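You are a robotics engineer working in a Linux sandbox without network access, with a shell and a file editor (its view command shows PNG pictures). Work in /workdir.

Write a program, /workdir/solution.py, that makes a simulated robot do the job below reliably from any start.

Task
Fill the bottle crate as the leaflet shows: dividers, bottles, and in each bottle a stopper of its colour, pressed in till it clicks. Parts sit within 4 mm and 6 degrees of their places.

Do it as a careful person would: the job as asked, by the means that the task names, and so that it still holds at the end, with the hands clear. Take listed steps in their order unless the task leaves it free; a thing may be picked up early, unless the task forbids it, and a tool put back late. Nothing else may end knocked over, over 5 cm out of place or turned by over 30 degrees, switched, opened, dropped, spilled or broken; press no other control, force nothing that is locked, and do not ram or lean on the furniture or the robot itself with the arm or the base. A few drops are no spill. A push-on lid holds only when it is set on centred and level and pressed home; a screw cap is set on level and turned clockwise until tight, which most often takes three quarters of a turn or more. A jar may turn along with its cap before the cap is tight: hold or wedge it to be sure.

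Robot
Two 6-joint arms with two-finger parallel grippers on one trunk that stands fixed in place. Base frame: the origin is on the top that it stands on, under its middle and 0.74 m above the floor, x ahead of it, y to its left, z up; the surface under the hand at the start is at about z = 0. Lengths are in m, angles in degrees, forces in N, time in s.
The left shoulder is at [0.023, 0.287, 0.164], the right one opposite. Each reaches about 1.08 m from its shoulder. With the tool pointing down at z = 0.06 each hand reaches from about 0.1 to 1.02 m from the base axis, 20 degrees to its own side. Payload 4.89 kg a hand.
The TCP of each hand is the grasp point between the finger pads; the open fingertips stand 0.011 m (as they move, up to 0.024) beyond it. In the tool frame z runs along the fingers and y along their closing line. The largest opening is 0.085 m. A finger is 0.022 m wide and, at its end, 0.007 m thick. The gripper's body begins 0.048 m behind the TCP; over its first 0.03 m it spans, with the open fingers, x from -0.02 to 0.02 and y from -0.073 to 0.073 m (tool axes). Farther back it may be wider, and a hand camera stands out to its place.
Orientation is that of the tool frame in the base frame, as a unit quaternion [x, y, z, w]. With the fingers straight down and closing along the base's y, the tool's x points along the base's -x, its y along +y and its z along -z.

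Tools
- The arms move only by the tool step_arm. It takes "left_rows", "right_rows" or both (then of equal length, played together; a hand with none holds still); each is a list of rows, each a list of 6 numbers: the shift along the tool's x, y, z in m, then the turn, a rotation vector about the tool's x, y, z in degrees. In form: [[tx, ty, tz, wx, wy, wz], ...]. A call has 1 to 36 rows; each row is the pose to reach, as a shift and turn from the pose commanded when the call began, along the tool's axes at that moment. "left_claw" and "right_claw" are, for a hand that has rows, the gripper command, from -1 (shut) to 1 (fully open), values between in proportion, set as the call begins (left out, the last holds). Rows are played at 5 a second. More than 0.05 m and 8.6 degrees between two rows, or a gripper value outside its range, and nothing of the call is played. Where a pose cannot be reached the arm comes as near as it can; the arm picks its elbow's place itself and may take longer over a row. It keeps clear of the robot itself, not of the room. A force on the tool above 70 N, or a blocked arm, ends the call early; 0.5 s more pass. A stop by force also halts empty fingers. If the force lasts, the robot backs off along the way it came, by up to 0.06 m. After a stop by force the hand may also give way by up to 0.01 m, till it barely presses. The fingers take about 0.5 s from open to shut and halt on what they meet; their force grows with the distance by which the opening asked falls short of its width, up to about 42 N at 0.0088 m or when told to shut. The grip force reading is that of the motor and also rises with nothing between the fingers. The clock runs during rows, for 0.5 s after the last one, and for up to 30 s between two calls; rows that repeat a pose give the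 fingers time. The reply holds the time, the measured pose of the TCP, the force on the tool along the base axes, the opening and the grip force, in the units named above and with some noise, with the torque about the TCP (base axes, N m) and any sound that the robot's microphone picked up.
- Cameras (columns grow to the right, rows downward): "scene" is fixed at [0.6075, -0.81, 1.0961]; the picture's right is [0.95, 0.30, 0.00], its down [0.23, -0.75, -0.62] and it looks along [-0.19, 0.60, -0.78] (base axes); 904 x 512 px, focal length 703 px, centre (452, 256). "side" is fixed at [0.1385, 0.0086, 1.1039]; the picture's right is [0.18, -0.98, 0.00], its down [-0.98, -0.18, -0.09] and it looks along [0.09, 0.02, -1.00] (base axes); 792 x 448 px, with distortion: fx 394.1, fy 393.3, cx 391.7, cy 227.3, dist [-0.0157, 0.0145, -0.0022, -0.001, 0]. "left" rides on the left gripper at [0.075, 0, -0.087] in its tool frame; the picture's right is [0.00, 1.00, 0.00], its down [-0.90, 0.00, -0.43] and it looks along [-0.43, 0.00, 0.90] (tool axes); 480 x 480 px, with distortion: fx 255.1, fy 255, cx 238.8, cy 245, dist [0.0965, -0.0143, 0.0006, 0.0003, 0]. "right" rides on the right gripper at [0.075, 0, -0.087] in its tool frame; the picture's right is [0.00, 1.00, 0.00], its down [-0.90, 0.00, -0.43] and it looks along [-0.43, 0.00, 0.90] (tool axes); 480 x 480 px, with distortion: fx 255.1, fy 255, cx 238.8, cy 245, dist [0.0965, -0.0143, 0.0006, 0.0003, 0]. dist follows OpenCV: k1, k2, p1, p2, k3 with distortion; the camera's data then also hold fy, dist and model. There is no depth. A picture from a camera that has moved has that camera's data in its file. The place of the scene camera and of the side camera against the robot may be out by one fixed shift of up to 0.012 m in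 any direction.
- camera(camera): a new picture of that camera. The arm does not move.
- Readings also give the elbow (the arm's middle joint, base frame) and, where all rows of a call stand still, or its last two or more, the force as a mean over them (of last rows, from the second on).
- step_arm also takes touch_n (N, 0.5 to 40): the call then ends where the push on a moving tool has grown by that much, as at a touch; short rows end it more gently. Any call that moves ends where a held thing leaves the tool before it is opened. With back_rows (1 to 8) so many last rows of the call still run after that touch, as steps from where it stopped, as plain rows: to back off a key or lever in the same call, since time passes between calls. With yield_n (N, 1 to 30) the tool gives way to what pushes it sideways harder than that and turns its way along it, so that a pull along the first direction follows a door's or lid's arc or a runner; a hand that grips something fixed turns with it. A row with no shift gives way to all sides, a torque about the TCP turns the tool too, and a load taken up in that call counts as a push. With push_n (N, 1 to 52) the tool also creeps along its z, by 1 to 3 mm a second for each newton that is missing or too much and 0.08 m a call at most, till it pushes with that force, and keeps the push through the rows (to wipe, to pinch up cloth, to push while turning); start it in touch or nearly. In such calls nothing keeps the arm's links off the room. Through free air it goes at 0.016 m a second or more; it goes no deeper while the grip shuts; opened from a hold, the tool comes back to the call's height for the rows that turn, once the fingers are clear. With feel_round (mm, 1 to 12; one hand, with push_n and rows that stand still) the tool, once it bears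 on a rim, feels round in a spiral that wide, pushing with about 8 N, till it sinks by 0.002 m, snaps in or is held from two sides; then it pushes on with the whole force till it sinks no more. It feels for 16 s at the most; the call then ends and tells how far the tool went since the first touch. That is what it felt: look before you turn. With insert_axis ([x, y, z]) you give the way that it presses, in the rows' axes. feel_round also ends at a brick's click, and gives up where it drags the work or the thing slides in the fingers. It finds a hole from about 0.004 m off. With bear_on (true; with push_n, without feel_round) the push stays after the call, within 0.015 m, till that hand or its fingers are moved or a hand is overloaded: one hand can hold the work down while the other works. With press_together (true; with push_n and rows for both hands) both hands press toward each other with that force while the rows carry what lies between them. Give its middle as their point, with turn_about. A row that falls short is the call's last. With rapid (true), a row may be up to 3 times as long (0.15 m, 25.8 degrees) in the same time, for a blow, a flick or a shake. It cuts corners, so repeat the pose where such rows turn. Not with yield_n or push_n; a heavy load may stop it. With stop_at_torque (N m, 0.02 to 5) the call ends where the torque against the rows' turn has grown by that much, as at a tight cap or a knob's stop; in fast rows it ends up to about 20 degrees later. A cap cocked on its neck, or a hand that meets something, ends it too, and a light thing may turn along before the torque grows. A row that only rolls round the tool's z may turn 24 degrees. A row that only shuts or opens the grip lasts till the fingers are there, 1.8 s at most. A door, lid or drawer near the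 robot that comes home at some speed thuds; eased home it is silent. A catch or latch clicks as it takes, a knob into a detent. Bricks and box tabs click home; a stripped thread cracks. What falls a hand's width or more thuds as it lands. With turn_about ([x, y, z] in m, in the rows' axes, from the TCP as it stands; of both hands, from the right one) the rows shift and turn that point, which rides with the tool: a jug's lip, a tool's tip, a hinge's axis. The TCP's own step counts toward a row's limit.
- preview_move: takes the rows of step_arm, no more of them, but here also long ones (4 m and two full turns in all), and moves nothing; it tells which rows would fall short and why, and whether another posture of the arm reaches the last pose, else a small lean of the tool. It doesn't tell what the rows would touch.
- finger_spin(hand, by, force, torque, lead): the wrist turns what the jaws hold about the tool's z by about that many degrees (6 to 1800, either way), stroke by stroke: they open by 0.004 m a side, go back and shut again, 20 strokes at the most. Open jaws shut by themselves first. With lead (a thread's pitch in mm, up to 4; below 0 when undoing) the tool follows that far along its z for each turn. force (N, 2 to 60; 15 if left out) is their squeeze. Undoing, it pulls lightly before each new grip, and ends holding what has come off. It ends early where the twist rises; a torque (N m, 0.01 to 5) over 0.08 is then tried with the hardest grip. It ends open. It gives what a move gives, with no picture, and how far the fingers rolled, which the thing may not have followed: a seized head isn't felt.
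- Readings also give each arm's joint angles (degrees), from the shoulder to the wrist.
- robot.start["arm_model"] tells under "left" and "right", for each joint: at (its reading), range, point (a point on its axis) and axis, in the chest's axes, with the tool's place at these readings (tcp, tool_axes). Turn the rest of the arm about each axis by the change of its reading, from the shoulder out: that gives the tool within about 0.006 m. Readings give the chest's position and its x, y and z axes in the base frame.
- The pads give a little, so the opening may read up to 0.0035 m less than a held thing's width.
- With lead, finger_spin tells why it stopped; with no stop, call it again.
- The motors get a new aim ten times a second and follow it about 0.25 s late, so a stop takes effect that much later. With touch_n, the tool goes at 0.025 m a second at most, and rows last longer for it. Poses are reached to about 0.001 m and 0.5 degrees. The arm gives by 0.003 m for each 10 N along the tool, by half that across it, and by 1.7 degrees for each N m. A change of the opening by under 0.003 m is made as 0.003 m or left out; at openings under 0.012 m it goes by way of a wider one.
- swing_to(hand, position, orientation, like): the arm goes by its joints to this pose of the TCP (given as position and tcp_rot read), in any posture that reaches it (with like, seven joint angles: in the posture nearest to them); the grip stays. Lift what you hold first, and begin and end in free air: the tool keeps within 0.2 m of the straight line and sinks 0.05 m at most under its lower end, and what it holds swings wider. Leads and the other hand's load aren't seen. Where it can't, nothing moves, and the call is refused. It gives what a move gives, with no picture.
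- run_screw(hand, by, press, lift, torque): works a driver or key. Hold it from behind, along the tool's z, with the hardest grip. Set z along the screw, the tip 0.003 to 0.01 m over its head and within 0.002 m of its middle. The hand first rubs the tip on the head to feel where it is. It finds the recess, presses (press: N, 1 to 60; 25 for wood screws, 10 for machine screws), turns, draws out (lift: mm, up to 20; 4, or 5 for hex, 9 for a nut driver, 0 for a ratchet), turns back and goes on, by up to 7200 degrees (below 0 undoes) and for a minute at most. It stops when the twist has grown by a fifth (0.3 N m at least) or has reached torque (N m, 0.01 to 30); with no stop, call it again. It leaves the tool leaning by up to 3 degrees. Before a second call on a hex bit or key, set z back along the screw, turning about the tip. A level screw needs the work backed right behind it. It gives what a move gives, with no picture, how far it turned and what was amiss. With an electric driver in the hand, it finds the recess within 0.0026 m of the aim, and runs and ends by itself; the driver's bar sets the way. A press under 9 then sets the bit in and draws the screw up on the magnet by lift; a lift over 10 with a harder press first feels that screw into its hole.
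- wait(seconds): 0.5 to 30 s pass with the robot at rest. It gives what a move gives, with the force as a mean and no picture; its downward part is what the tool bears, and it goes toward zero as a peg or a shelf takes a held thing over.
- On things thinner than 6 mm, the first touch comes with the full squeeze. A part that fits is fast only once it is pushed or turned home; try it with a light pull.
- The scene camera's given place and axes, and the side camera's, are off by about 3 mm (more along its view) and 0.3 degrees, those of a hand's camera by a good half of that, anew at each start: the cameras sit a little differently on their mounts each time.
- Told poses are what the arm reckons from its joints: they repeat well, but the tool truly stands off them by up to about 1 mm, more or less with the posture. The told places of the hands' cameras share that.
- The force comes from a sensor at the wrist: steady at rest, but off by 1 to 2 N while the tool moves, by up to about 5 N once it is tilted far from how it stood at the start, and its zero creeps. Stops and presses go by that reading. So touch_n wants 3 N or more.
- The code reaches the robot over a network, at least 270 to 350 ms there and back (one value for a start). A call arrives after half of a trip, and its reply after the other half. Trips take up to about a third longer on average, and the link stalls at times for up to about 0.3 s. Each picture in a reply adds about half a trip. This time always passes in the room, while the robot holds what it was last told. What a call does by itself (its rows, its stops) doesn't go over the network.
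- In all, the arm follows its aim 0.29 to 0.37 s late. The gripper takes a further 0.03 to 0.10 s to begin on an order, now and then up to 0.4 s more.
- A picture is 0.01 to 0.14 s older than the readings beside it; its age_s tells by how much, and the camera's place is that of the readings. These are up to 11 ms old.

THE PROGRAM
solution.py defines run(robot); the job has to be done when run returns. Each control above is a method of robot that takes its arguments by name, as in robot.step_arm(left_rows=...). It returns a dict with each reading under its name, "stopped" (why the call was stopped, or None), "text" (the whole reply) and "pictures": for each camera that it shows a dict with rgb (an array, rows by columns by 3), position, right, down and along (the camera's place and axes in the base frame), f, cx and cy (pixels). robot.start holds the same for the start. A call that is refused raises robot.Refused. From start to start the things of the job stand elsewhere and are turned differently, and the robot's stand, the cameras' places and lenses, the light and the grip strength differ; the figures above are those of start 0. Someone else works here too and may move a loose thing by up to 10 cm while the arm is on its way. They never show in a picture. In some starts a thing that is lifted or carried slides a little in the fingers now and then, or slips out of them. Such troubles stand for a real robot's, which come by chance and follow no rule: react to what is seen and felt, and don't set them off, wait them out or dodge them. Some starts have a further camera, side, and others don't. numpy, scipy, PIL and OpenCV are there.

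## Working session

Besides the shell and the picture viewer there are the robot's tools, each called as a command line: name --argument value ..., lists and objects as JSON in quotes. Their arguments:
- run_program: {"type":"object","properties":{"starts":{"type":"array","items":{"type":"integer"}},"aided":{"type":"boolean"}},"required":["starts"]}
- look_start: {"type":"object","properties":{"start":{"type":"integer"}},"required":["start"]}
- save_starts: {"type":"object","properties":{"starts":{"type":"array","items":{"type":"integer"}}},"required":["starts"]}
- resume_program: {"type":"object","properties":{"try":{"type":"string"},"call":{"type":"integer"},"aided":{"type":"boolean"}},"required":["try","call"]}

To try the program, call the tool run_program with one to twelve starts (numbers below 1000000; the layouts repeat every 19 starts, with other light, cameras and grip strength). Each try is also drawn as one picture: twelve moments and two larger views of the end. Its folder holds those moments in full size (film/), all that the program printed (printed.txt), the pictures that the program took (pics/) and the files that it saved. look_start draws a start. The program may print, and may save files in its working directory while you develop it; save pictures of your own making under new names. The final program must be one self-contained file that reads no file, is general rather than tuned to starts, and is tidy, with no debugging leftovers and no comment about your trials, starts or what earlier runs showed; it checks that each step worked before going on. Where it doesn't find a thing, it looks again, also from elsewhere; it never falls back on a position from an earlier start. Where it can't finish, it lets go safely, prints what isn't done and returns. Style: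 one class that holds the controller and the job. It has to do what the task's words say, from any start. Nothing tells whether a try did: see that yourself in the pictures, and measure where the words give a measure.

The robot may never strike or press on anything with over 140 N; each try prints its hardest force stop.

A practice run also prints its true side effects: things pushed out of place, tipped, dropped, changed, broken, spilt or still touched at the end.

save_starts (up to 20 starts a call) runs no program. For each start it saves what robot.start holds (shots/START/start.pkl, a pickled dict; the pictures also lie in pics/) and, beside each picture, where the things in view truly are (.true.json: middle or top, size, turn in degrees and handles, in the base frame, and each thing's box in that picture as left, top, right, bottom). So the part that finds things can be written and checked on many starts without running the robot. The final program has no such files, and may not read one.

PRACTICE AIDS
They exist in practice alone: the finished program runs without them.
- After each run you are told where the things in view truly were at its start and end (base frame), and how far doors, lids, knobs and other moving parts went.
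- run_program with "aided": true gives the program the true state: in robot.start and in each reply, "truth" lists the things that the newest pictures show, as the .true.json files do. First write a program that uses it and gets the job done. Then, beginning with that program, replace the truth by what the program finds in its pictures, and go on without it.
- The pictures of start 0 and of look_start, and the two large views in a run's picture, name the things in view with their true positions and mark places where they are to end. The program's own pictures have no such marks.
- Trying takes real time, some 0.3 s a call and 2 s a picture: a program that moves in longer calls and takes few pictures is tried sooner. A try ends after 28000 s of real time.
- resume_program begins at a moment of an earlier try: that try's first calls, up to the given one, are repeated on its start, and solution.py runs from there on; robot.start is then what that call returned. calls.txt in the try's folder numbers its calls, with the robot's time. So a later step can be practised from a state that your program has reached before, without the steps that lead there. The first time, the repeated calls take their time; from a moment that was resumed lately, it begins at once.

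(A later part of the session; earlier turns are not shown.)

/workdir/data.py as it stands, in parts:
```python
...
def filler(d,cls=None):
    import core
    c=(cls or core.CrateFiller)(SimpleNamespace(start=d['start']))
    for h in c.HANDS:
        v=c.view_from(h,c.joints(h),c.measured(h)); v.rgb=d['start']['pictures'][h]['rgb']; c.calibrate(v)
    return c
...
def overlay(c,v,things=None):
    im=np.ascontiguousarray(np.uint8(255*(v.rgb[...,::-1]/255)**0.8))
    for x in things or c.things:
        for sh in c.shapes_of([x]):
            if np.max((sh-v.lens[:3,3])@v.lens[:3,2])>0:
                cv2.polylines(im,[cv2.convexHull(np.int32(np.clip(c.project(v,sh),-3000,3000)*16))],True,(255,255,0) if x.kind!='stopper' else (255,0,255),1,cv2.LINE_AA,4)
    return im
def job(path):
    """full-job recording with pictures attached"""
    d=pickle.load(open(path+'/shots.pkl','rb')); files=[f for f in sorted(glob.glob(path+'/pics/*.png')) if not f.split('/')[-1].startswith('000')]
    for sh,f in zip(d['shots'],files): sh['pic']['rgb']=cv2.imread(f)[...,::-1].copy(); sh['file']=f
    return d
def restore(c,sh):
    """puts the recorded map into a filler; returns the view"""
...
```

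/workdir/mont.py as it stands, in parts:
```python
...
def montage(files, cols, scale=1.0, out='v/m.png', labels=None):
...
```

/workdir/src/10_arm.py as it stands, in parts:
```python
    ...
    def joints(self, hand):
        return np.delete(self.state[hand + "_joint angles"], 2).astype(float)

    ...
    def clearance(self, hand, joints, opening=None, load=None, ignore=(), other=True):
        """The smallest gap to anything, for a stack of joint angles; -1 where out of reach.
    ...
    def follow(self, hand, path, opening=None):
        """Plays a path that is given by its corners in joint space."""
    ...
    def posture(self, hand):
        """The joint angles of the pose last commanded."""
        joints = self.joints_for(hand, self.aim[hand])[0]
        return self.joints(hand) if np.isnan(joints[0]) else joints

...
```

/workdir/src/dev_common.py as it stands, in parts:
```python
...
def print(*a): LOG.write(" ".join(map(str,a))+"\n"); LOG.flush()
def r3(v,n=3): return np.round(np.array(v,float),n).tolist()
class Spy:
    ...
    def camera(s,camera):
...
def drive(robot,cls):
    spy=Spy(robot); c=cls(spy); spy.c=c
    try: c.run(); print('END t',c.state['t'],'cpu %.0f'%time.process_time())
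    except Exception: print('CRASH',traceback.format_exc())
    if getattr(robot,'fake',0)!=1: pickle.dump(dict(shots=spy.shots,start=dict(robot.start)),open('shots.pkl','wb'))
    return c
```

run_program --starts '[4,9,1,7,6,8]' --aided true

```text
start 4: the program ran to its end; ended at 123 s after 69 calls; force stops 0; side effects: none; picture: runs/012_start4/film.png
truly, at the start (base frame, m): slotted divider middle [0.528, -0.208, 0.044], turned -31.0 degrees; slotted divider middle [0.499, -0.255, 0.044], turned -31.0 degrees; cream liqueur bottle middle [0.269, 0.092, 0.075], turned 120.0 degrees; cream liqueur bottle middle [0.259, 0.324, 0.075], turned -70.0 degrees; red liqueur bottle middle [0.192, 0.194, 0.075], turned -164.0 degrees; red liqueur bottle middle [0.438, 0.023, 0.075], turned 69.0 degrees; green liqueur bottle middle [0.167, 0.063, 0.075], turned -145.0 degrees; green liqueur bottle middle [0.389, 0.149, 0.075], turned -64.0 degrees; cream stopper middle [0.016, -0.124, 0.015], turned -173.0 degrees; cream stopper middle [0.476, -0.05, 0.015], turned -23.0 degrees; red stopper middle [0.123, -0.059, 0.015], turned 3.0 degrees; red stopper middle [0.405, -0.375, 0.015], turned 117.0 degrees; green stopper middle [0.374, -0.238, 0.015], turned -119.0 degrees; green stopper middle [0.149, -0.325, 0.015], turned -96.0 degrees; leaflet middle [0.619, 0.125, 0.133], turned -89.0 degrees; divider rack middle [0.514, -0.232, 0.013], turned -31.0 degrees
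truly, at the end (base frame, m): slotted divider middle [0.312, -0.029, 0.04], turned 0.0 degrees; slotted divider middle [0.311, -0.09, 0.04], turned 0.0 degrees; cream liqueur bottle middle [0.269, 0.092, 0.075], turned 120.0 degrees; cream liqueur bottle middle [0.259, 0.324, 0.075], turned -70.0 degrees; red liqueur bottle middle [0.192, 0.194, 0.075], turned -164.0 degrees; red liqueur bottle middle [0.438, 0.023, 0.075], turned 69.0 degrees; green liqueur bottle middle [0.167, 0.063, 0.075], turned -145.0 degrees; green liqueur bottle middle [0.389, 0.149, 0.075], turned -64.0 degrees; cream stopper middle [0.016, -0.124, 0.015], turned -173.0 degrees; cream stopper middle [0.476, -0.05, 0.015], turned -23.0 degrees; red stopper middle [0.123, -0.059, 0.015], turned 3.0 degrees; red stopper middle [0.405, -0.375, 0.015], turned 117.0 degrees; green stopper middle [0.374, -0.238, 0.015], turned -119.0 degrees; green stopper middle [0.149, -0.325, 0.015], turned -96.0 degrees; bottle crate middle [0.312, -0.06, 0.035], turned -90.0 degrees; divider rack middle [0.514, -0.232, 0.013], turned -31.0 degrees

start 9: the program ran to its end; ended at 146 s after 75 calls; force stops 0; side effects: none; picture: runs/012_start9/film.png
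truly, at the start (base frame, m): slotted divider middle [0.563, -0.182, 0.044], turned 29.0 degrees; slotted divider middle [0.59, -0.231, 0.044], turned 29.0 degrees; cream liqueur bottle middle [0.162, -0.15, 0.075], turned -94.0 degrees; cream liqueur bottle middle [0.458, 0.362, 0.075], turned -156.0 degrees; red liqueur bottle middle [0.267, 0.269, 0.075], turned -49.0 degrees; red liqueur bottle middle [0.434, 0.248, 0.075], turned -76.0 degrees; green liqueur bottle middle [0.424, 0.17, 0.075], turned -179.0 degrees; green liqueur bottle middle [0.191, -0.043, 0.075], turned 130.0 degrees; cream stopper middle [0.404, -0.161, 0.015], turned 113.0 degrees; cream stopper middle [0.282, -0.16, 0.015], turned -46.0 degrees; red stopper middle [0.489, -0.329, 0.015], turned -101.0 degrees; red stopper middle [0.112, -0.309, 0.015], turned 157.0 degrees; green stopper middle [0.552, -0.106, 0.015], turned 106.0 degrees; green stopper middle [0.199, -0.218, 0.015], turned -14.0 degrees; divider rack middle [0.576, -0.207, 0.013], turned 29.0 degrees; leaflet middle [0.631, 0.19, 0.133], turned -86.0 degrees
truly, at the end (base frame, m): slotted divider middle [0.36, -0.041, 0.04], turned 0.0 degrees; slotted divider middle [0.36, 0.021, 0.04], turned 0.0 degrees; cream liqueur bottle middle [0.162, -0.15, 0.075], turned -94.0 degrees; cream liqueur bottle middle [0.458, 0.362, 0.075], turned -156.0 degrees; red liqueur bottle middle [0.267, 0.269, 0.075], turned -49.0 degrees; red liqueur bottle middle [0.434, 0.248, 0.075], turned -76.0 degrees; green liqueur bottle middle [0.424, 0.17, 0.075], turned -179.0 degrees; green liqueur bottle middle [0.191, -0.043, 0.075], turned 130.0 degrees; cream stopper middle [0.404, -0.161, 0.015], turned 113.0 degrees; cream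 stopper middle [0.282, -0.16, 0.015], turned -46.0 degrees; red stopper middle [0.489, -0.329, 0.015], turned -101.0 degrees; red stopper middle [0.112, -0.309, 0.015], turned 157.0 degrees; green stopper middle [0.552, -0.106, 0.015], turned 106.0 degrees; green stopper middle [0.199, -0.218, 0.015], turned -14.0 degrees; bottle crate middle [0.36, -0.01, 0.035], turned -90.0 degrees; stopper block middle [0.314, -0.285, 0.01], turned -90.0 degrees

start 1: the program ran to its end; ended at 135 s after 72 calls; force stops 0; side effects: crate bottle3 is still touched; picture: runs/012_start1/film.png
truly, at the start (base frame, m): slotted divider middle [0.523, -0.112, 0.044], turned -5.0 degrees; slotted divider middle [0.519, -0.168, 0.044], turned -5.0 degrees; cream liqueur bottle middle [0.208, -0.076, 0.075], turned -72.0 degrees; cream liqueur bottle middle [0.235, 0.33, 0.075], turned 3.0 degrees; red liqueur bottle middle [0.419, 0.319, 0.075], turned 69.0 degrees; red liqueur bottle middle [0.178, 0.382, 0.075], turned 176.0 degrees; green liqueur bottle middle [0.324, 0.29, 0.075], turned -178.0 degrees; green liqueur bottle middle [0.217, 0.147, 0.075], turned 85.0 degrees; cream stopper middle [0.385, -0.059, 0.015], turned -160.0 degrees; cream stopper middle [0.52, -0.259, 0.015], turned -161.0 degrees; red stopper middle [0.213, 0.021, 0.015], turned 131.0 degrees; red stopper middle [0.609, -0.033, 0.015], turned -74.0 degrees; green stopper middle [0.099, -0.113, 0.015], turned -15.0 degrees; green stopper middle [0.486, 0.109, 0.015], turned 135.0 degrees; leaflet middle [0.636, 0.218, 0.133], turned -85.0 degrees; divider rack middle [0.521, -0.14, 0.013], turned -5.0 degrees
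truly, at the end (base frame, m): slotted divider middle [0.36, 0.121, 0.04], turned 1.0 degrees; slotted divider middle [0.361, 0.059, 0.04], turned 0.0 degrees; cream liqueur bottle middle [0.208, -0.076, 0.075], turned -72.0 degrees; cream liqueur bottle middle [0.235, 0.33, 0.075], turned 3.0 degrees; red liqueur bottle middle [0.419, 0.319, 0.075], turned 69.0 degrees; red liqueur bottle middle [0.179, 0.383, 0.075], turned 175.0 degrees; green liqueur bottle middle [0.324, 0.29, 0.075], turned -178.0 degrees; green liqueur bottle middle [0.217, 0.147, 0.075], turned 85.0 degrees; cream stopper middle [0.385, -0.059, 0.015], turned -160.0 degrees; cream stopper middle [0.52, -0.259, 0.015], turned -161.0 degrees; red stopper middle [0.213, 0.021, 0.015], turned 131.0 degrees; red stopper middle [0.609, -0.033, 0.015], turned -74.0 degrees; green stopper middle [0.099, -0.113, 0.015], turned -15.0 degrees; green stopper middle [0.486, 0.109, 0.015], turned 135.0 degrees; bottle crate middle [0.36, 0.09, 0.035], turned -89.0 degrees; stopper block middle [0.314, -0.185, 0.01], turned -90.0 degrees

start 7: the program ran to its end; ended at 134 s after 72 calls; force stops 0; side effects: none; picture: runs/012_start7/film.png
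truly, at the start (base frame, m): slotted divider middle [0.487, -0.328, 0.044], turned -17.0 degrees; slotted divider middle [0.47, -0.382, 0.044], turned -17.0 degrees; cream liqueur bottle middle [0.378, 0.211, 0.075], turned -17.0 degrees; cream liqueur bottle middle [0.098, 0.083, 0.075], turned 113.0 degrees; red liqueur bottle middle [0.185, 0.053, 0.075], turned -30.0 degrees; red liqueur bottle middle [0.412, 0.052, 0.075], turned -105.0 degrees; green liqueur bottle middle [0.495, 0.024, 0.075], turned -174.0 degrees; green liqueur bottle middle [0.263, 0.26, 0.075], turned 98.0 degrees; cream stopper middle [0.459, -0.457, 0.015], turned -138.0 degrees; cream stopper middle [0.485, -0.201, 0.015], turned 116.0 degrees; red stopper middle [0.336, -0.25, 0.015], turned 125.0 degrees; red stopper middle [0.447, -0.257, 0.015], turned 34.0 degrees; green stopper middle [0.155, -0.138, 0.015], turned -14.0 degrees; green stopper middle [0.265, -0.256, 0.015], turned 58.0 degrees; leaflet middle [0.661, 0.035, 0.133], turned -94.0 degrees; divider rack middle [0.478, -0.355, 0.013], turned -17.0 degrees
truly, at the end (base frame, m): slotted divider middle [0.36, -0.14, 0.04], turned 0.0 degrees; slotted divider middle [0.361, -0.079, 0.04], turned 0.0 degrees; cream liqueur bottle middle [0.378, 0.211, 0.075], turned -17.0 degrees; cream liqueur bottle middle [0.098, 0.083, 0.075], turned 113.0 degrees; red liqueur bottle middle [0.185, 0.053, 0.075], turned -30.0 degrees; red liqueur bottle middle [0.412, 0.052, 0.075], turned -105.0 degrees; green liqueur bottle middle [0.495, 0.024, 0.075], turned -174.0 degrees; green liqueur bottle middle [0.263, 0.26, 0.075], turned 98.0 degrees; cream stopper middle [0.459, -0.457, 0.015], turned -138.0 degrees; cream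 stopper middle [0.485, -0.201, 0.015], turned 116.0 degrees; red stopper middle [0.336, -0.25, 0.015], turned 125.0 degrees; red stopper middle [0.447, -0.257, 0.015], turned 34.0 degrees; green stopper middle [0.155, -0.138, 0.015], turned -14.0 degrees; green stopper middle [0.265, -0.256, 0.015], turned 58.0 degrees; bottle crate middle [0.361, -0.109, 0.035], turned -90.0 degrees; divider rack middle [0.478, -0.355, 0.013], turned -17.0 degrees

start 6: the program ran to its end; ended at 163 s after 83 calls; force stops 0; side effects: none; picture: runs/012_start6/film.png
truly, at the start (base frame, m): slotted divider middle [0.469, -0.242, 0.044], turned -1.0 degrees; slotted divider middle [0.468, -0.298, 0.044], turned -1.0 degrees; cream liqueur bottle middle [0.451, 0.023, 0.075], turned 23.0 degrees; cream liqueur bottle middle [0.364, 0.107, 0.075], turned 115.0 degrees; red liqueur bottle middle [0.257, 0.2, 0.075], turned -90.0 degrees; red liqueur bottle middle [0.425, 0.304, 0.075], turned 136.0 degrees; green liqueur bottle middle [0.218, 0.279, 0.075], turned 162.0 degrees; green liqueur bottle middle [0.155, -0.034, 0.075], turned 8.0 degrees; cream stopper middle [0.218, -0.504, 0.015], turned 51.0 degrees; cream stopper middle [0.46, -0.051, 0.015], turned -83.0 degrees; red stopper middle [0.399, -0.396, 0.015], turned -75.0 degrees; red stopper middle [0.111, -0.278, 0.015], turned 30.0 degrees; green stopper middle [0.084, -0.182, 0.015], turned -126.0 degrees; green stopper middle [0.364, -0.325, 0.015], turned -129.0 degrees; divider rack middle [0.468, -0.27, 0.013], turned -1.0 degrees; leaflet middle [0.608, 0.127, 0.133], turned -88.0 degrees
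truly, at the end (base frame, m): slotted divider middle [0.308, -0.029, 0.04], turned 0.0 degrees; slotted divider middle [0.308, -0.091, 0.04], turned 0.0 degrees; cream liqueur bottle middle [0.451, 0.023, 0.075], turned 23.0 degrees; cream liqueur bottle middle [0.364, 0.107, 0.075], turned 115.0 degrees; red liqueur bottle middle [0.257, 0.2, 0.075], turned -90.0 degrees; red liqueur bottle middle [0.425, 0.304, 0.075], turned 136.0 degrees; green liqueur bottle middle [0.218, 0.279, 0.075], turned 162.0 degrees; green liqueur bottle middle [0.155, -0.034, 0.075], turned 8.0 degrees; cream stopper middle [0.218, -0.504, 0.015], turned 51.0 degrees; cream stopper middle [0.46, -0.051, 0.015], turned -83.0 degrees; red stopper middle [0.399, -0.396, 0.015], turned -75.0 degrees; red stopper middle [0.111, -0.278, 0.015], turned 30.0 degrees; green stopper middle [0.084, -0.182, 0.015], turned -126.0 degrees; green stopper middle [0.364, -0.325, 0.015], turned -129.0 degrees; bottle crate middle [0.308, -0.06, 0.035], turned -90.0 degrees; divider rack middle [0.468, -0.269, 0.013], turned 0.0 degrees

start 8: the program ran to its end; ended at 139 s after 72 calls; force stops 0; side effects: none; picture: runs/012_start8/film.png
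truly, at the start (base frame, m): slotted divider middle [0.498, -0.195, 0.044], turned -2.0 degrees; slotted divider middle [0.496, -0.251, 0.044], turned -2.0 degrees; cream liqueur bottle middle [0.225, 0.37, 0.075], turned -14.0 degrees; cream liqueur bottle middle [0.288, 0.224, 0.075], turned -92.0 degrees; red liqueur bottle middle [0.521, 0.171, 0.075], turned 83.0 degrees; red liqueur bottle middle [0.501, -0.101, 0.075], turned -32.0 degrees; green liqueur bottle middle [0.213, 0.149, 0.075], turned -115.0 degrees; green liqueur bottle middle [0.424, 0.494, 0.075], turned -165.0 degrees; cream stopper middle [0.226, -0.397, 0.015], turned 91.0 degrees; cream stopper middle [0.138, -0.233, 0.015], turned 110.0 degrees; red stopper middle [0.534, -0.32, 0.015], turned -111.0 degrees; red stopper middle [0.191, -0.091, 0.015], turned 67.0 degrees; green stopper middle [0.048, -0.192, 0.015], turned -46.0 degrees; green stopper middle [0.25, -0.143, 0.015], turned 24.0 degrees; leaflet middle [0.661, 0.143, 0.133], turned -90.0 degrees; bottle crate middle [0.36, -0.01, 0.035], turned -90.0 degrees
truly, at the end (base frame, m): slotted divider middle [0.36, -0.041, 0.04], turned 0.0 degrees; slotted divider middle [0.36, 0.02, 0.04], turned 0.0 degrees; cream liqueur bottle middle [0.225, 0.37, 0.075], turned -14.0 degrees; cream liqueur bottle middle [0.288, 0.224, 0.075], turned -92.0 degrees; red liqueur bottle middle [0.521, 0.171, 0.075], turned 83.0 degrees; red liqueur bottle middle [0.501, -0.101, 0.075], turned -32.0 degrees; green liqueur bottle middle [0.213, 0.149, 0.075], turned -115.0 degrees; green liqueur bottle middle [0.424, 0.494, 0.075], turned -165.0 degrees; cream stopper middle [0.226, -0.397, 0.015], turned 91.0 degrees; cream stopper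 middle [0.138, -0.233, 0.015], turned 110.0 degrees; red stopper middle [0.534, -0.32, 0.015], turned -111.0 degrees; red stopper middle [0.191, -0.091, 0.015], turned 67.0 degrees; green stopper middle [0.048, -0.192, 0.015], turned -46.0 degrees; green stopper middle [0.25, -0.143, 0.015], turned 24.0 degrees; bottle crate middle [0.36, -0.011, 0.035], turned -90.0 degrees; divider rack middle [0.497, -0.223, 0.013], turned -2.0 degrees
```

```bash
cd /workdir; for s in 4 9 1 7 6 8; do echo == $s; sed -n '/^STEP/,$p' runs/012_start$s/log.txt | grep -E "measure_load divider|Trying|left the tool|INJECT|TOUCH|measure crate" | sed -e 's/  measure_load divider//' -e 's/stopped in row/row/' -e 's/\] e \[.*\] F/] F/' | cut -c1-150 ; done
```

```text
== 4
  measure crate#7 True share 0.90 moved [0.6, -0.3, 0.3] err [-0.1, 0.2, 0.3] tilt 0.0/0 dyaw 0.1
 share 0.93 change [1.2, -0.0, -0.5, -0.2, -0.7, 0.1] err [0.2, 0.1, 0.3] tilt 0.9/0 dyaw 0.6
 share 0.79 change [1.9, -0.1, -0.6, -0.3, -1.3, 0.0] err [0.9, 0.5, 0.7] tilt 1.4/0 dyaw -0.1
 share 0.86 change [1.2, -0.1, -0.8, -0.2, -0.6, 0.1] err [-0.1, 0.1, 0.1] tilt 0.8/0 dyaw -0.1
  INJECT -2.5
    #42 t73.2 r n11 {'touch_n': 5} [0.2919, -0.0285, 0.0753] F [0.3, 0.4, 0.8] T [0.01, -0.02, 0.03] w 0.006 row 4 (right) TOUCH's line, as far along 
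  measure crate#7 True share 0.94 moved [0.9, 0.2, 0.2] err [-0.2, 0.4, 0.5] tilt 0.0/0 dyaw -0.2
 share 0.93 change [0.6, 0.1, 0.6, -0.1, -0.5, 0.2] err [0.5, -0.1, -0.2] tilt 0.7/0 dyaw 0.0
 share 0.82 change [0.5, -0.4, 2.8, -0.3, -0.5, 0.1] err [0.5, 0.0, 2.0] tilt 0.7/0 dyaw -0.1
 share 0.96 change [0.1, -0.2, -1.8, 0.1, 0.0, -0.0] err [0.2, -0.3, -1.8] tilt 0.5/0 dyaw -0.2
  INJECT -2.5
    #66 t118.5 r n11 {'touch_n': 5} [0.2925, -0.0906, 0.0739] F [-1.3, 0.1, 0.1] T [0.02, -0.15, 0.03] w 0.006 row 6 (right) TOUCH's line, as far alon
== 9
  measure crate#8 True share 0.88 moved [1.6, -0.9, 0.1] err [0.5, -0.1, 0.1] tilt 0.0/0 dyaw -0.1
 share 0.90 change [0.2, -0.1, -2.1, -0.5, 0.0, 0.1] err [0.9, 0.2, -2.4] tilt 0.6/0 dyaw 0.2
 share 0.80 change [0.6, -0.2, -1.3, -0.5, -0.4, 0.1] err [1.0, 0.2, -1.8] tilt 0.7/0 dyaw 0.2
 share 0.84 change [0.8, -0.1, -1.8, -0.4, -0.5, 0.1] err [1.0, -0.2, -1.8] tilt 0.8/0 dyaw 0.2
  INJECT -2.5
    #48 t93.5 r n11 {'touch_n': 5} [0.3419, 0.0215, 0.0741] F [0.6, -0.7, 2.1] T [0.08, -0.01, -0.04] w 0.0061 row 6 (right) TOUCH's line, as far alon
  measure crate#8 True share 0.92 moved [-0.0, 0.2, 0.1] err [0.4, -0.9, 0.2] tilt 0.0/0 dyaw -0.2
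 share 0.88 change [0.8, 0.0, -1.3, 0.1, -0.9, -0.0] err [0.5, -0.4, -0.7] tilt 0.8/0 dyaw -0.1
 share 0.72 change [0.4, -0.1, 2.8, -0.2, -0.8, -0.0] err [0.2, 0.1, 2.6] tilt 0.8/0 dyaw -0.0
 share 0.93 change [0.1, 0.0, 1.0, 0.1, -0.4, 0.1] err [0.2, -0.4, 1.0] tilt 0.4/0 dyaw 0.0
  INJECT -2.5
    #72 t141.6 r n11 {'touch_n': 5} [0.3417, -0.0407, 0.0747] F [1.9, -0.9, 0.6] T [0.11, 0.03, -0.05] w 0.0061 row 5 (right) TOUCH's line, as far alo
== 1
  measure crate#12 True share 0.89 moved [0.2, 0.5, 0.5] err [-0.1, -0.0, 0.5] tilt 0.0/0 dyaw 0.1
 share 0.82 change [0.7, -0.0, -0.2, 0.0, -2.1, 0.0] err [-1.1, -0.4, 0.4] tilt 1.9/0 dyaw 0.1
 share 0.81 change [0.4, -0.1, -1.4, -0.0, 0.0, -0.0] err [-0.1, -0.2, -1.4] tilt 0.2/0 dyaw 0.1
 share 0.82 change [0.5, 0.1, -1.3, 0.1, -0.1, 0.1] err [0.2, -0.4, -1.0] tilt 0.1/0 dyaw 0.2
  INJECT 2.5
    #45 t84.9 r n11 {'touch_n': 5} [0.3354, 0.1211, 0.0755] F [0.6, -0.1, 0.7] T [0.01, 0.05, 0.0] w 0.0061 row 9 (right) TOUCH's line, as far along a
  measure crate#12 True share 0.94 moved [-1.4, 0.1, -0.0] err [-0.5, 0.1, 0.5] tilt 0.0/0 dyaw 0.5
 share 0.82 change [-0.5, 0.1, -0.1, -0.0, 2.3, -0.0] err [-1.1, -0.3, 1.8] tilt 2.1/0 dyaw 0.0
 share 0.76 change [-1.2, 0.0, -1.5, 0.0, 0.4, 0.0] err [0.2, 0.1, 0.2] tilt 0.1/0 dyaw 0.1
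 share 0.91 change [-1.1, 0.0, -1.5, -0.0, 0.2, -0.0] err [-0.1, -0.1, -0.5] tilt 0.3/0 dyaw 0.1
  INJECT 2.5
    #69 t130.3 r n11 {'touch_n': 5} [0.3408, 0.0586, 0.0756] F [-0.9, 0.5, 0.6] T [-0.07, -0.15, 0.02] w 0.0061 row 5 (right) TOUCH's line, as far alo
== 7
  measure crate#45 True share 0.91 moved [0.2, -0.2, 0.2] err [0.0, -0.0, 0.2] tilt 0.0/0 dyaw -0.0
 share 0.85 change [0.1, 0.0, 0.3, -0.0, 2.2, 0.0] err [-1.1, -0.3, 0.0] tilt 2.1/0 dyaw 0.2
 share 0.81 change [-0.3, 0.3, -1.6, 0.5, 0.2, -0.0] err [0.4, -0.1, -1.9] tilt 0.6/0 dyaw 0.2
 share 0.86 change [-0.0, 0.4, -0.3, 0.3, 0.0, 0.1] err [0.8, 0.1, 0.3] tilt 0.4/0 dyaw 0.3
  INJECT 2.5
    #45 t82.6 r n11 {'touch_n': 5} [0.3419, -0.0784, 0.0743] F [0.1, -0.3, -1.2] T [0.08, 0.08, -0.01] w 0.006 row 4 (right) TOUCH's line, as far alon
  measure crate#45 True share 0.95 moved [0.3, 0.9, 0.3] err [0.3, -0.2, 0.5] tilt 0.0/0 dyaw -0.2
 share 0.95 change [-0.7, 0.1, -0.2, 0.1, 0.3, -0.0] err [0.6, -0.3, -0.4] tilt 0.3/0 dyaw 0.1
 share 0.79 change [-0.1, -0.0, -0.5, -0.1, -0.2, -0.0] err [0.6, -0.1, -0.2] tilt 0.7/0 dyaw 0.1
 share 0.94 change [-0.1, 0.2, -1.0, 0.1, -0.3, -0.0] err [0.3, 0.4, -1.1] tilt 0.8/0 dyaw 0.1
  INJECT 2.5
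    #69 t129.3 r n11 {'touch_n': 5} [0.3418, -0.1399, 0.0742] F [0.0, 0.4, -0.7] T [-0.06, 0.02, 0.01] w 0.006 row 7 (right) TOUCH's line, as far alon
== 6
  measure crate#8 True share 0.89 moved [-1.0, -1.0, -0.4] err [-2.2, 1.1, -0.4] tilt 0.0/0 dyaw -0.1
 share 0.89 change [-1.1, 0.2, 0.3, 0.1, -0.2, 0.1] err [-2.6, 0.9, -0.6] tilt 0.3/0 dyaw -0.3
 share 0.84 change [-1.3, 0.1, 1.4, 0.1, 0.0, 0.0] err [-1.8, 1.2, 0.1] tilt 0.1/0 dyaw -0.4
 share 0.79 change [-1.3, -0.1, -1.8, -0.3, 0.1, 0.1] err [-2.3, 0.7, -2.5] tilt 0.3/0 dyaw -0.3
  INJECT -2.5
    #42 t81.5 l n11 {'touch_n': 5} [0.3261, -0.0286, 0.0737] F [0.5, 0.0, 1.5] T [-0.02, 0.14, 0.02] w 0.0061 row 6 (left) TOUCH's line, as far along 
    #52 t99.2 l n4 {} [0.4867, -0.2964, 0.1062] F [-0.4, -0.3, 0.7] T [0.05, 0.0, 0.01] w 0.0 row 4 (left hand): the held thing left the tool; the com
Trying again: the divider slipped out of the fingers.
  measure crate#8 True share 0.91 moved [1.1, -1.2, 0.1] err [-0.1, -1.1, -0.3] tilt 0.0/0 dyaw 0.0
 share 0.89 change [-0.8, -0.1, 1.3, -0.1, 0.8, -0.0] err [0.4, -1.0, -0.1] tilt 0.7/0 dyaw -0.3
 share 0.93 change [-0.1, -0.1, 0.7, -0.1, 0.1, 0.1] err [0.6, -0.9, -0.6] tilt 0.1/0 dyaw -0.2
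 share 0.95 change [-0.1, -0.0, 1.0, -0.1, 0.1, -0.0] err [0.4, -0.5, 0.0] tilt 0.1/0 dyaw -0.3
  INJECT 0.0
    #79 t158.6 l n11 {'touch_n': 5} [0.2879, -0.0913, 0.0728] F [-0.5, -0.2, 0.9] T [0.08, -0.07, -0.02] w 0.0061 row 10 (left) TOUCH's line, as far a
== 8
  measure crate#8 True share 0.91 moved [1.0, -0.1, 0.5] err [-0.4, -0.9, 0.5] tilt 0.0/0 dyaw -0.1
 share 0.85 change [-1.0, -0.0, -0.5, 0.0, 1.9, -0.0] err [-0.7, -0.1, -1.0] tilt 1.9/0 dyaw 0.2
 share 0.83 change [-0.7, 0.2, 1.7, 0.3, 0.3, -0.0] err [-0.2, -0.1, 1.1] tilt 0.4/0 dyaw 0.1
 share 0.90 change [-0.5, 0.3, 0.6, 0.3, 0.2, -0.1] err [-0.4, -0.8, -0.4] tilt 0.3/0 dyaw 0.1
  INJECT 2.5
    #45 t84.8 r n11 {'touch_n': 5} [0.3411, 0.0204, 0.0735] F [0.9, 0.1, 0.5] T [0.0, 0.1, 0.02] w 0.0059 row 7 (right) TOUCH's line, as far along as 
  measure crate#8 True share 0.94 moved [0.5, -0.1, -0.2] err [0.0, -1.0, 0.3] tilt 0.0/0 dyaw -0.2
 share 0.94 change [-2.7, -0.2, -4.4, -0.2, 3.8, -0.0] err [0.3, -0.5, 0.2] tilt 3.8/4 dyaw 0.0
 share 0.84 change [-2.7, -0.2, -2.8, -0.2, 3.7, 0.1] err [-0.5, -0.1, 1.7] tilt 3.7/4 dyaw 0.1
 share 0.91 change [-2.8, -0.2, -4.2, 0.2, 3.8, -0.1] err [0.5, -0.3, 0.6] tilt 3.8/4 dyaw -0.1
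  INJECT -2.5
    #69 t134.1 r n11 {'touch_n': 5} [0.3395, -0.0412, 0.0773] F [0.2, -0.7, 1.0] T [0.1, 0.02, 0.01] w 0.0059 row 6 (right) TOUCH's line, as far along
```

View /workdir/runs/012_start1/film.png

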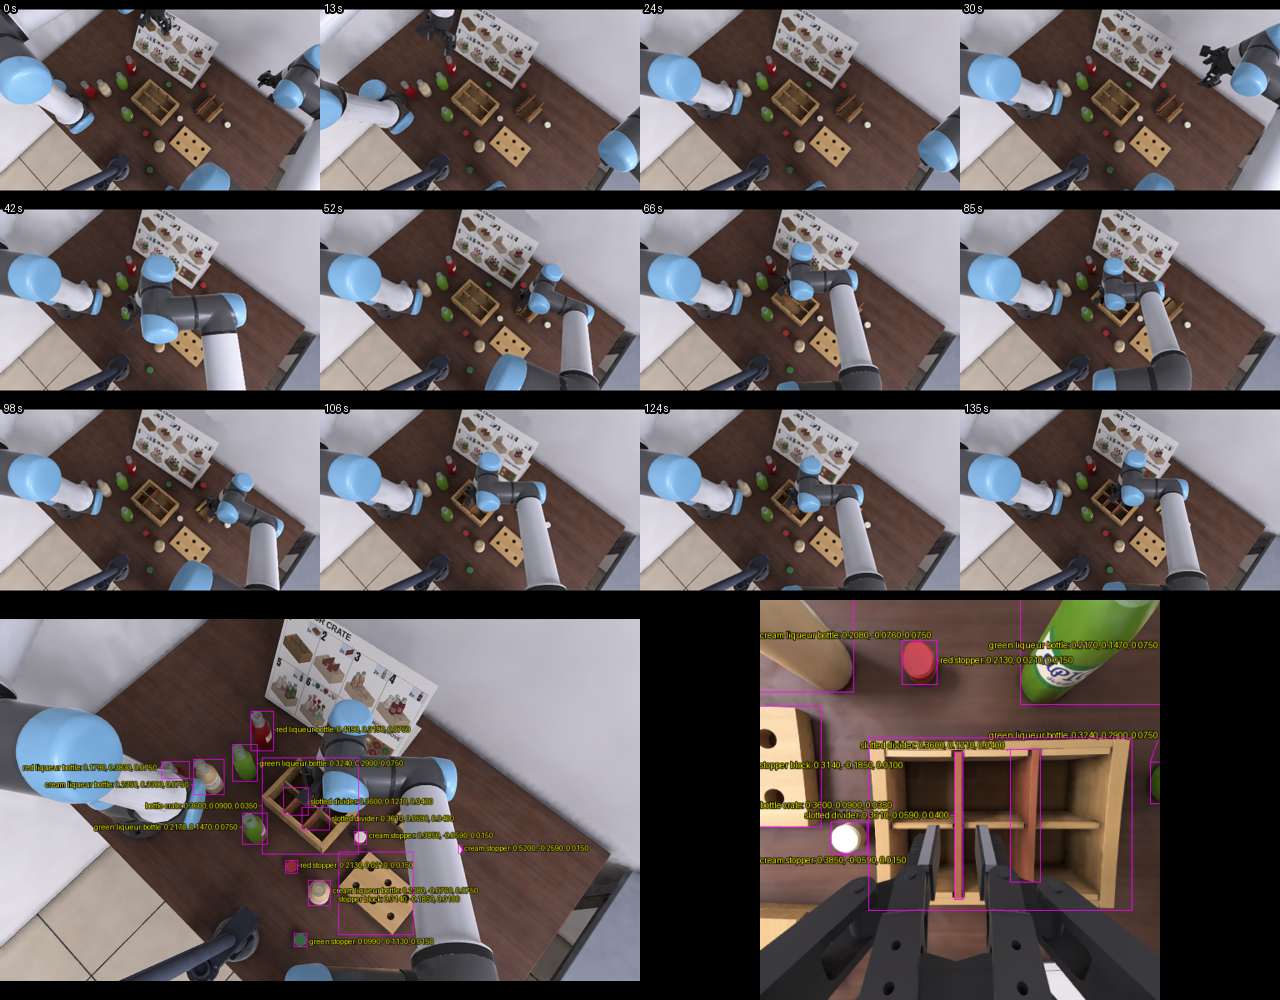

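```bash
cd /workdir; sed -n '1,/^STEP/p' runs/012_start1/log.txt | cut -c1-130; grep -E " l n" runs/012_start1/log.txt | tail -2 | cut -c1-130; python3 - <<'EOF'
from data import *
d=job('runs/012_start1'); c=filler(d)
print(d['start']['left_joint angles'])
for sh in d['shots'][:9]:
    v=restore(c,sh); print(sh['state']['left_joint angles'], c.clearance('left',c.joints('left')))
EOF
```

```text
    #2 t2.6 l n7 {} [0.3598, 0.267, 0.3862] e [0.3, -0.5, 0.1, 0.1, -0.1, 0.1] F [0.9, 0.3, -1.0] T [-0.05, 0.13, -0.01] w 0.0851 
    #3 picture 0 left
  calibrate left 0.94 [-2.4, 0.6, 0.0, 0.0, 0.0, -0.0]
      new red bottle#0 [0.418, 0.321] err [-0.9, 1.8, -0.0] tilt 0.0/0 
      new green bottle#4 [0.217, 0.148] err [-0.1, 1.3, 0.0] tilt 0.0/0 
      new green bottle#5 [0.324, 0.289] err [0.3, -0.6, 0.0] tilt 0.0/0 
      new  crate#12 [0.361, 0.092] err [1.2, 2.3, 0.0] tilt 0.0/0 dyaw 0.2 
      new cream bottle#27 [0.236, 0.33] err [1.4, 0.4, 0.0] tilt 0.0/0 
      new cream stopper#43 [0.386, -0.057] err [1.0, 1.6, 0.0] tilt 0.0/0 
      new red stopper#48 [0.214, 0.022] err [0.8, 0.7, -0.0] tilt 0.0/0 
      new green stopper#52 [0.488, 0.112] err [2.0, 2.8, 0.0] tilt 0.0/0 
    #5 t7.4 r n9 {} [0.3683, -0.284, 0.3866] e [-0.2, -0.1, -0.5, 0.0, 0.0, 0.0] F [0.1, -0.1, -0.1] T [0.02, 0.03, -0.03] w 0.085
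    #6 picture 1 right
  calibrate right 0.97 [0.3, -1.5, -0.4, 0.0, 0.0, -0.1]
      new  divider#60 [0.519, -0.166] err [-0.2, 2.1, 0.0] tilt 0.0/0 dyaw -0.9 
      new cream bottle#65 [0.207, -0.076] err [-1.5, 0.3, 0.0] tilt 0.0/0 
      new  block#67 [0.312, -0.186] err [-1.7, -0.7, 0.0] tilt 0.0/0 
      new  rack#72 [0.521, -0.142] notruth GHOST
      new cream stopper#83 [0.52, -0.258] err [0.2, 0.8, 0.0] tilt 0.0/0 
      new green stopper#87 [0.097, -0.113] err [-1.6, 0.3, 0.0] tilt 0.0/0 
    #8 t13.1 r n12 {'right_claw': 1.0} [0.4602, -0.4502, 0.3699] e [0.1, -0.3, 0.1, 0.1, -0.1, 0.0] F [0.4, 0.9, -0.7] T [-0.17, 0
    #9 picture 2 right
    #11 t18.0 l n11 {'left_claw': 1.0} [0.5897, 0.2994, 0.3694] e [-0.6, -0.5, 0.4, 0.1, 0.1, 0.3] F [0.5, -0.8, -0.4] T [0.1, 0.0
    #12 picture 3 left
      new  leaflet#144 [0.631, 0.229] err [-5.1, 11.3, -0.5] tilt 0.0/0 
    #14 t22.5 l n10 {'left_claw': 1.0} [0.4598, 0.5997, 0.3699] e [-0.2, -0.3, 0.0, -0.3, -0.1, 0.1] F [1.2, -1.1, -1.3] T [0.2, 0
    #15 picture 4 left
      new red bottle#151 [0.179, 0.387] err [-0.4, 4.2, 0.0] tilt 0.0/1 
    #17 t29.5 r n22 {'right_claw': 1.0} [0.59, -0.15, 0.3697] e [-0.1, 0.0, 0.3, 0.1, -0.2, -0.1] F [-0.4, -0.5, 1.1] T [0.01, -0.
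    #18 picture 5 right
      gone  divider#60 [0.519, -0.166] err [0.1, 1.9, 0.0] tilt 0.0/0 dyaw -1.8
      new  divider#183 [0.517, -0.165] err [-2.3, 3.1, 0.0] tilt 0.0/0 dyaw -0.8 
      new  divider#184 [0.522, -0.111] err [-1.2, 1.4, 0.0] tilt 0.0/0 dyaw 0.9 
      new red stopper#195 [0.607, -0.029] err [-1.7, 4.1, 0.0] tilt 0.0/0 
    #20 t35.6 r n15 {'right_claw': 1.0} [0.33, -0.5991, 0.3696] e [-0.1, 0.9, 0.4, 0.0, -0.1, 0.0] F [0.5, 0.0, -0.2] T [0.01, 0.0
    #21 picture 6 right
    #23 t41.7 r n18 {'right_claw': 1.0} [0.2002, 0.0004, 0.3697] e [-0.3, 0.4, 0.2, 0.1, -0.3, -0.1] F [0.3, 0.3, -0.2] T [-0.03, 
    #24 picture 7 right
STEP divider None [-0.031, 0.0] cpu 9
    #11 t18.0 l n11 {'left_claw': 1.0} [0.5897, 0.2994, 0.3694] e [-0.6, -0.5, 0.4, 0.1, 0.1, 0.3] F [0.5, -0.8, -0.4] T [0.1, 0.0
    #14 t22.5 l n10 {'left_claw': 1.0} [0.4598, 0.5997, 0.3699] e [-0.2, -0.3, 0.0, -0.3, -0.1, 0.1] F [1.2, -1.1, -1.3] T [0.2, 0
[3.5, 2.0, 0.0, 92.8, 94.8, 90.0, 3.6]
[3.5, -12.1, 0.0, 92.1, 60.1, 89.9, -0.1] [0.05545477]
[3.5, -12.0, 0.0, 92.0, 60.0, 89.9, 0.0] [0.05545477]
[3.5, -12.0, 0.0, 92.0, 60.0, 89.9, 0.0] [0.05545477]
[6.5, 12.0, 0.0, 73.1, 75.8, 107.8, -62.2] [0.05175537]
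[-31.2, -10.0, 0.0, 98.9, 93.2, 109.4, -102.1] [0.02679754]
[-31.2, -9.9, 0.0, 98.9, 93.2, 109.6, -102.0] [0.00744534]
[-31.2, -9.9, 0.0, 98.9, 93.1, 109.6, -102.0] [0.00744534]
[-31.2, -9.9, 0.0, 98.9, 93.1, 109.6, -102.0] [0.00744534]
[-31.2, -9.9, 0.0, 98.9, 93.2, 109.5, -102.0] [0.00744534]
```

```bash
cd /workdir; ls runs/012_start1/film | tail -3; python3 - <<'EOF'
from data import *; from mont import montage
d=job('runs/012_start1'); c=filler(d); print(c.foot, d['start']['chest position'], d['start']['chest axes'])
ims=[]
for k in (0,4):
    v=restore(c,d['shots'][k]); im=overlay(c,v); im[~v.free]=im[~v.free]//2+np.uint8([60,0,0]); ims.append(im)
f=sorted(glob.glob('runs/012_start1/film/*'))[-1]; im=cv2.imread(f); print(im.shape); ims.append(cv2.resize(im[150:390,120:360],(480,480),interpolation=cv2.INTER_CUBIC))
montage(ims,3,1,'v/m.png')
for sh in d['shots']:
    print([ (t['centre'],t['tilt']) for t in sh['truth'] if t['name'].startswith('red liq') and t['centre'][0]<.2])
EOF
```

```text
09_106s.png
10_124s.png
11_135s.png
{'left': array([0.06, 0.42, 0.  ]), 'right': array([ 0.06, -0.42,  0.  ])} [-0.0, 0.0001, 0.1639] [[1.0, 0.0, 0.0], [0.0, 1.0, 0.0], [0.0, 0.0, 1.0]]
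(400, 640, 3)
[([0.178, 0.382, 0.075], 0)]
[([0.178, 0.382, 0.075], 0)]
[([0.178, 0.382, 0.075], 0)]
[([0.178, 0.382, 0.075], 0)]
[([0.179, 0.383, 0.075], 1)]
[([0.179, 0.383, 0.075], 1)]
[([0.179, 0.383, 0.075], 1)]
[([0.179, 0.383, 0.075], 1)]
[([0.179, 0.383, 0.075], 1)]
[([0.179, 0.383, 0.075], 1)]
[([0.179, 0.383, 0.075], 1)]
[([0.179, 0.383, 0.075], 1)]
[([0.179, 0.383, 0.075], 1)]
[([0.179, 0.383, 0.075], 1)]
[([0.179, 0.383, 0.075], 1)]
[([0.179, 0.383, 0.075], 1)]
[([0.179, 0.383, 0.075], 1)]
[([0.179, 0.383, 0.075], 1)]
[([0.179, 0.383, 0.075], 1)]
[([0.179, 0.383, 0.075], 1)]
```

View /workdir/v/m.png

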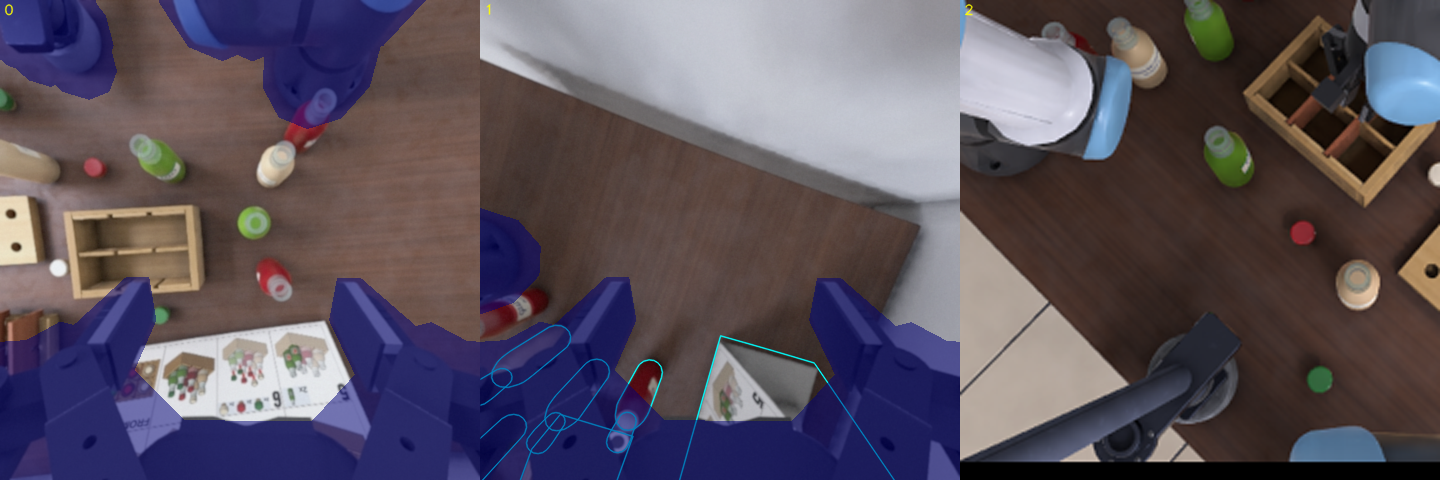

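```bash
cd /workdir; cat > src/dev_housing_only.py <<'EOF'
class H(Logged,CrateFiller):
    def run(s):
        h='left'; T=[t for t in s.robot.start['truth'] if t['name'].endswith('bottle')]
        t=min(T,key=lambda t:np.linalg.norm(t['centre']-s.foot[h])); b=np.array(t['centre']); rel=(b-s.foot[h])[:2]
        def gap(pan):
            p=np.radians(pan); side=np.array([-np.sin(p),-np.cos(p)]); a=np.clip(rel@side,0,.158); return np.linalg.norm(rel-a*side)-.015
        pans=np.arange(20,-80,-.1); G=np.array([gap(p) for p in pans]); print(b,rel,np.linalg.norm(rel))
        for lift in(-25,5,35):
            for g in(.095,.082,.076,.07,.065,.06,.055,.095):
                pan=pans[np.argmax(G<g)] if G.min()<g else None
                if pan is None: continue
                q=np.array([pan,lift,65-lift,65,90,0.]); s.follow(h,[s.posture(h),q])
                r=s.robot.r.camera(camera='scene'); u=min([x for x in r['truth']],key=lambda t:np.linalg.norm(t['centre']-b))
                print('RES lift',lift,'pan %.1f'%s.joints(h)[0],'hor %.4f'%gap(s.joints(h)[0]),r3((u['centre']-b)*1e3),u['tilt'])
def run(robot): return drive(robot,H)
EOF
./mk housing
```

```text
(no output)
```

run_program --starts '[1,6]' --aided true

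```text
start 1: the program ran to its end; ended at 41 s after 33 calls; force stops 1, the hardest at 70 N; side effects: none; picture: runs/013_start1/film.png
truly, at the start (base frame, m): slotted divider middle [0.523, -0.112, 0.044], turned -5.0 degrees; slotted divider middle [0.519, -0.168, 0.044], turned -5.0 degrees; cream liqueur bottle middle [0.208, -0.076, 0.075], turned -72.0 degrees; cream liqueur bottle middle [0.235, 0.33, 0.075], turned 3.0 degrees; red liqueur bottle middle [0.419, 0.319, 0.075], turned 69.0 degrees; red liqueur bottle middle [0.178, 0.382, 0.075], turned 176.0 degrees; green liqueur bottle middle [0.324, 0.29, 0.075], turned -178.0 degrees; green liqueur bottle middle [0.217, 0.147, 0.075], turned 85.0 degrees; cream stopper middle [0.385, -0.059, 0.015], turned -160.0 degrees; cream stopper middle [0.52, -0.259, 0.015], turned -161.0 degrees; red stopper middle [0.213, 0.021, 0.015], turned 131.0 degrees; red stopper middle [0.609, -0.033, 0.015], turned -74.0 degrees; green stopper middle [0.099, -0.113, 0.015], turned -15.0 degrees; green stopper middle [0.486, 0.109, 0.015], turned 135.0 degrees; leaflet middle [0.636, 0.218, 0.133], turned -85.0 degrees; divider rack middle [0.521, -0.14, 0.013], turned -5.0 degrees
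truly, at the end (base frame, m): slotted divider middle [0.523, -0.112, 0.044], turned -5.0 degrees; slotted divider middle [0.519, -0.168, 0.044], turned -5.0 degrees; cream liqueur bottle middle [0.208, -0.076, 0.075], turned -72.0 degrees; cream liqueur bottle middle [0.235, 0.33, 0.075], turned 3.0 degrees; red liqueur bottle middle [0.419, 0.319, 0.075], turned 69.0 degrees; red liqueur bottle middle [0.178, 0.382, 0.075], turned 176.0 degrees; green liqueur bottle middle [0.324, 0.29, 0.075], turned -178.0 degrees; green liqueur bottle middle [0.217, 0.147, 0.075], turned 85.0 degrees; cream stopper middle [0.385, -0.059, 0.015], turned -160.0 degrees; cream stopper middle [0.52, -0.259, 0.015], turned -161.0 degrees; red stopper middle [0.213, 0.021, 0.015], turned 131.0 degrees; red stopper middle [0.609, -0.033, 0.015], turned -74.0 degrees; green stopper middle [0.099, -0.113, 0.015], turned -15.0 degrees; green stopper middle [0.486, 0.109, 0.015], turned 135.0 degrees; divider rack middle [0.521, -0.14, 0.013], turned -5.0 degrees; leaflet middle [0.636, 0.218, 0.133], turned -85.0 degrees

start 6: the program ran to its end; ended at 29 s after 23 calls; force stops 0; side effects: none; picture: runs/013_start6/film.png
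truly, at the start (base frame, m): slotted divider middle [0.469, -0.242, 0.044], turned -1.0 degrees; slotted divider middle [0.468, -0.298, 0.044], turned -1.0 degrees; cream liqueur bottle middle [0.451, 0.023, 0.075], turned 23.0 degrees; cream liqueur bottle middle [0.364, 0.107, 0.075], turned 115.0 degrees; red liqueur bottle middle [0.257, 0.2, 0.075], turned -90.0 degrees; red liqueur bottle middle [0.425, 0.304, 0.075], turned 136.0 degrees; green liqueur bottle middle [0.218, 0.279, 0.075], turned 162.0 degrees; green liqueur bottle middle [0.155, -0.034, 0.075], turned 8.0 degrees; cream stopper middle [0.218, -0.504, 0.015], turned 51.0 degrees; cream stopper middle [0.46, -0.051, 0.015], turned -83.0 degrees; red stopper middle [0.399, -0.396, 0.015], turned -75.0 degrees; red stopper middle [0.111, -0.278, 0.015], turned 30.0 degrees; green stopper middle [0.084, -0.182, 0.015], turned -126.0 degrees; green stopper middle [0.364, -0.325, 0.015], turned -129.0 degrees; divider rack middle [0.468, -0.27, 0.013], turned -1.0 degrees; leaflet middle [0.608, 0.127, 0.133], turned -88.0 degrees
truly, at the end (base frame, m): slotted divider middle [0.469, -0.242, 0.044], turned -1.0 degrees; slotted divider middle [0.468, -0.298, 0.044], turned -1.0 degrees; cream liqueur bottle middle [0.451, 0.023, 0.075], turned 23.0 degrees; cream liqueur bottle middle [0.364, 0.107, 0.075], turned 115.0 degrees; red liqueur bottle middle [0.257, 0.2, 0.075], turned -90.0 degrees; red liqueur bottle middle [0.425, 0.304, 0.075], turned 136.0 degrees; green liqueur bottle middle [0.218, 0.279, 0.075], turned 162.0 degrees; green liqueur bottle middle [0.155, -0.034, 0.075], turned 8.0 degrees; cream stopper middle [0.218, -0.504, 0.015], turned 51.0 degrees; cream stopper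 middle [0.46, -0.051, 0.015], turned -83.0 degrees; red stopper middle [0.399, -0.396, 0.015], turned -75.0 degrees; red stopper middle [0.111, -0.278, 0.015], turned 30.0 degrees; green stopper middle [0.084, -0.182, 0.015], turned -126.0 degrees; green stopper middle [0.364, -0.325, 0.015], turned -129.0 degrees; divider rack middle [0.468, -0.27, 0.013], turned -1.0 degrees; stopper block middle [0.264, -0.335, 0.01], turned -90.0 degrees
```

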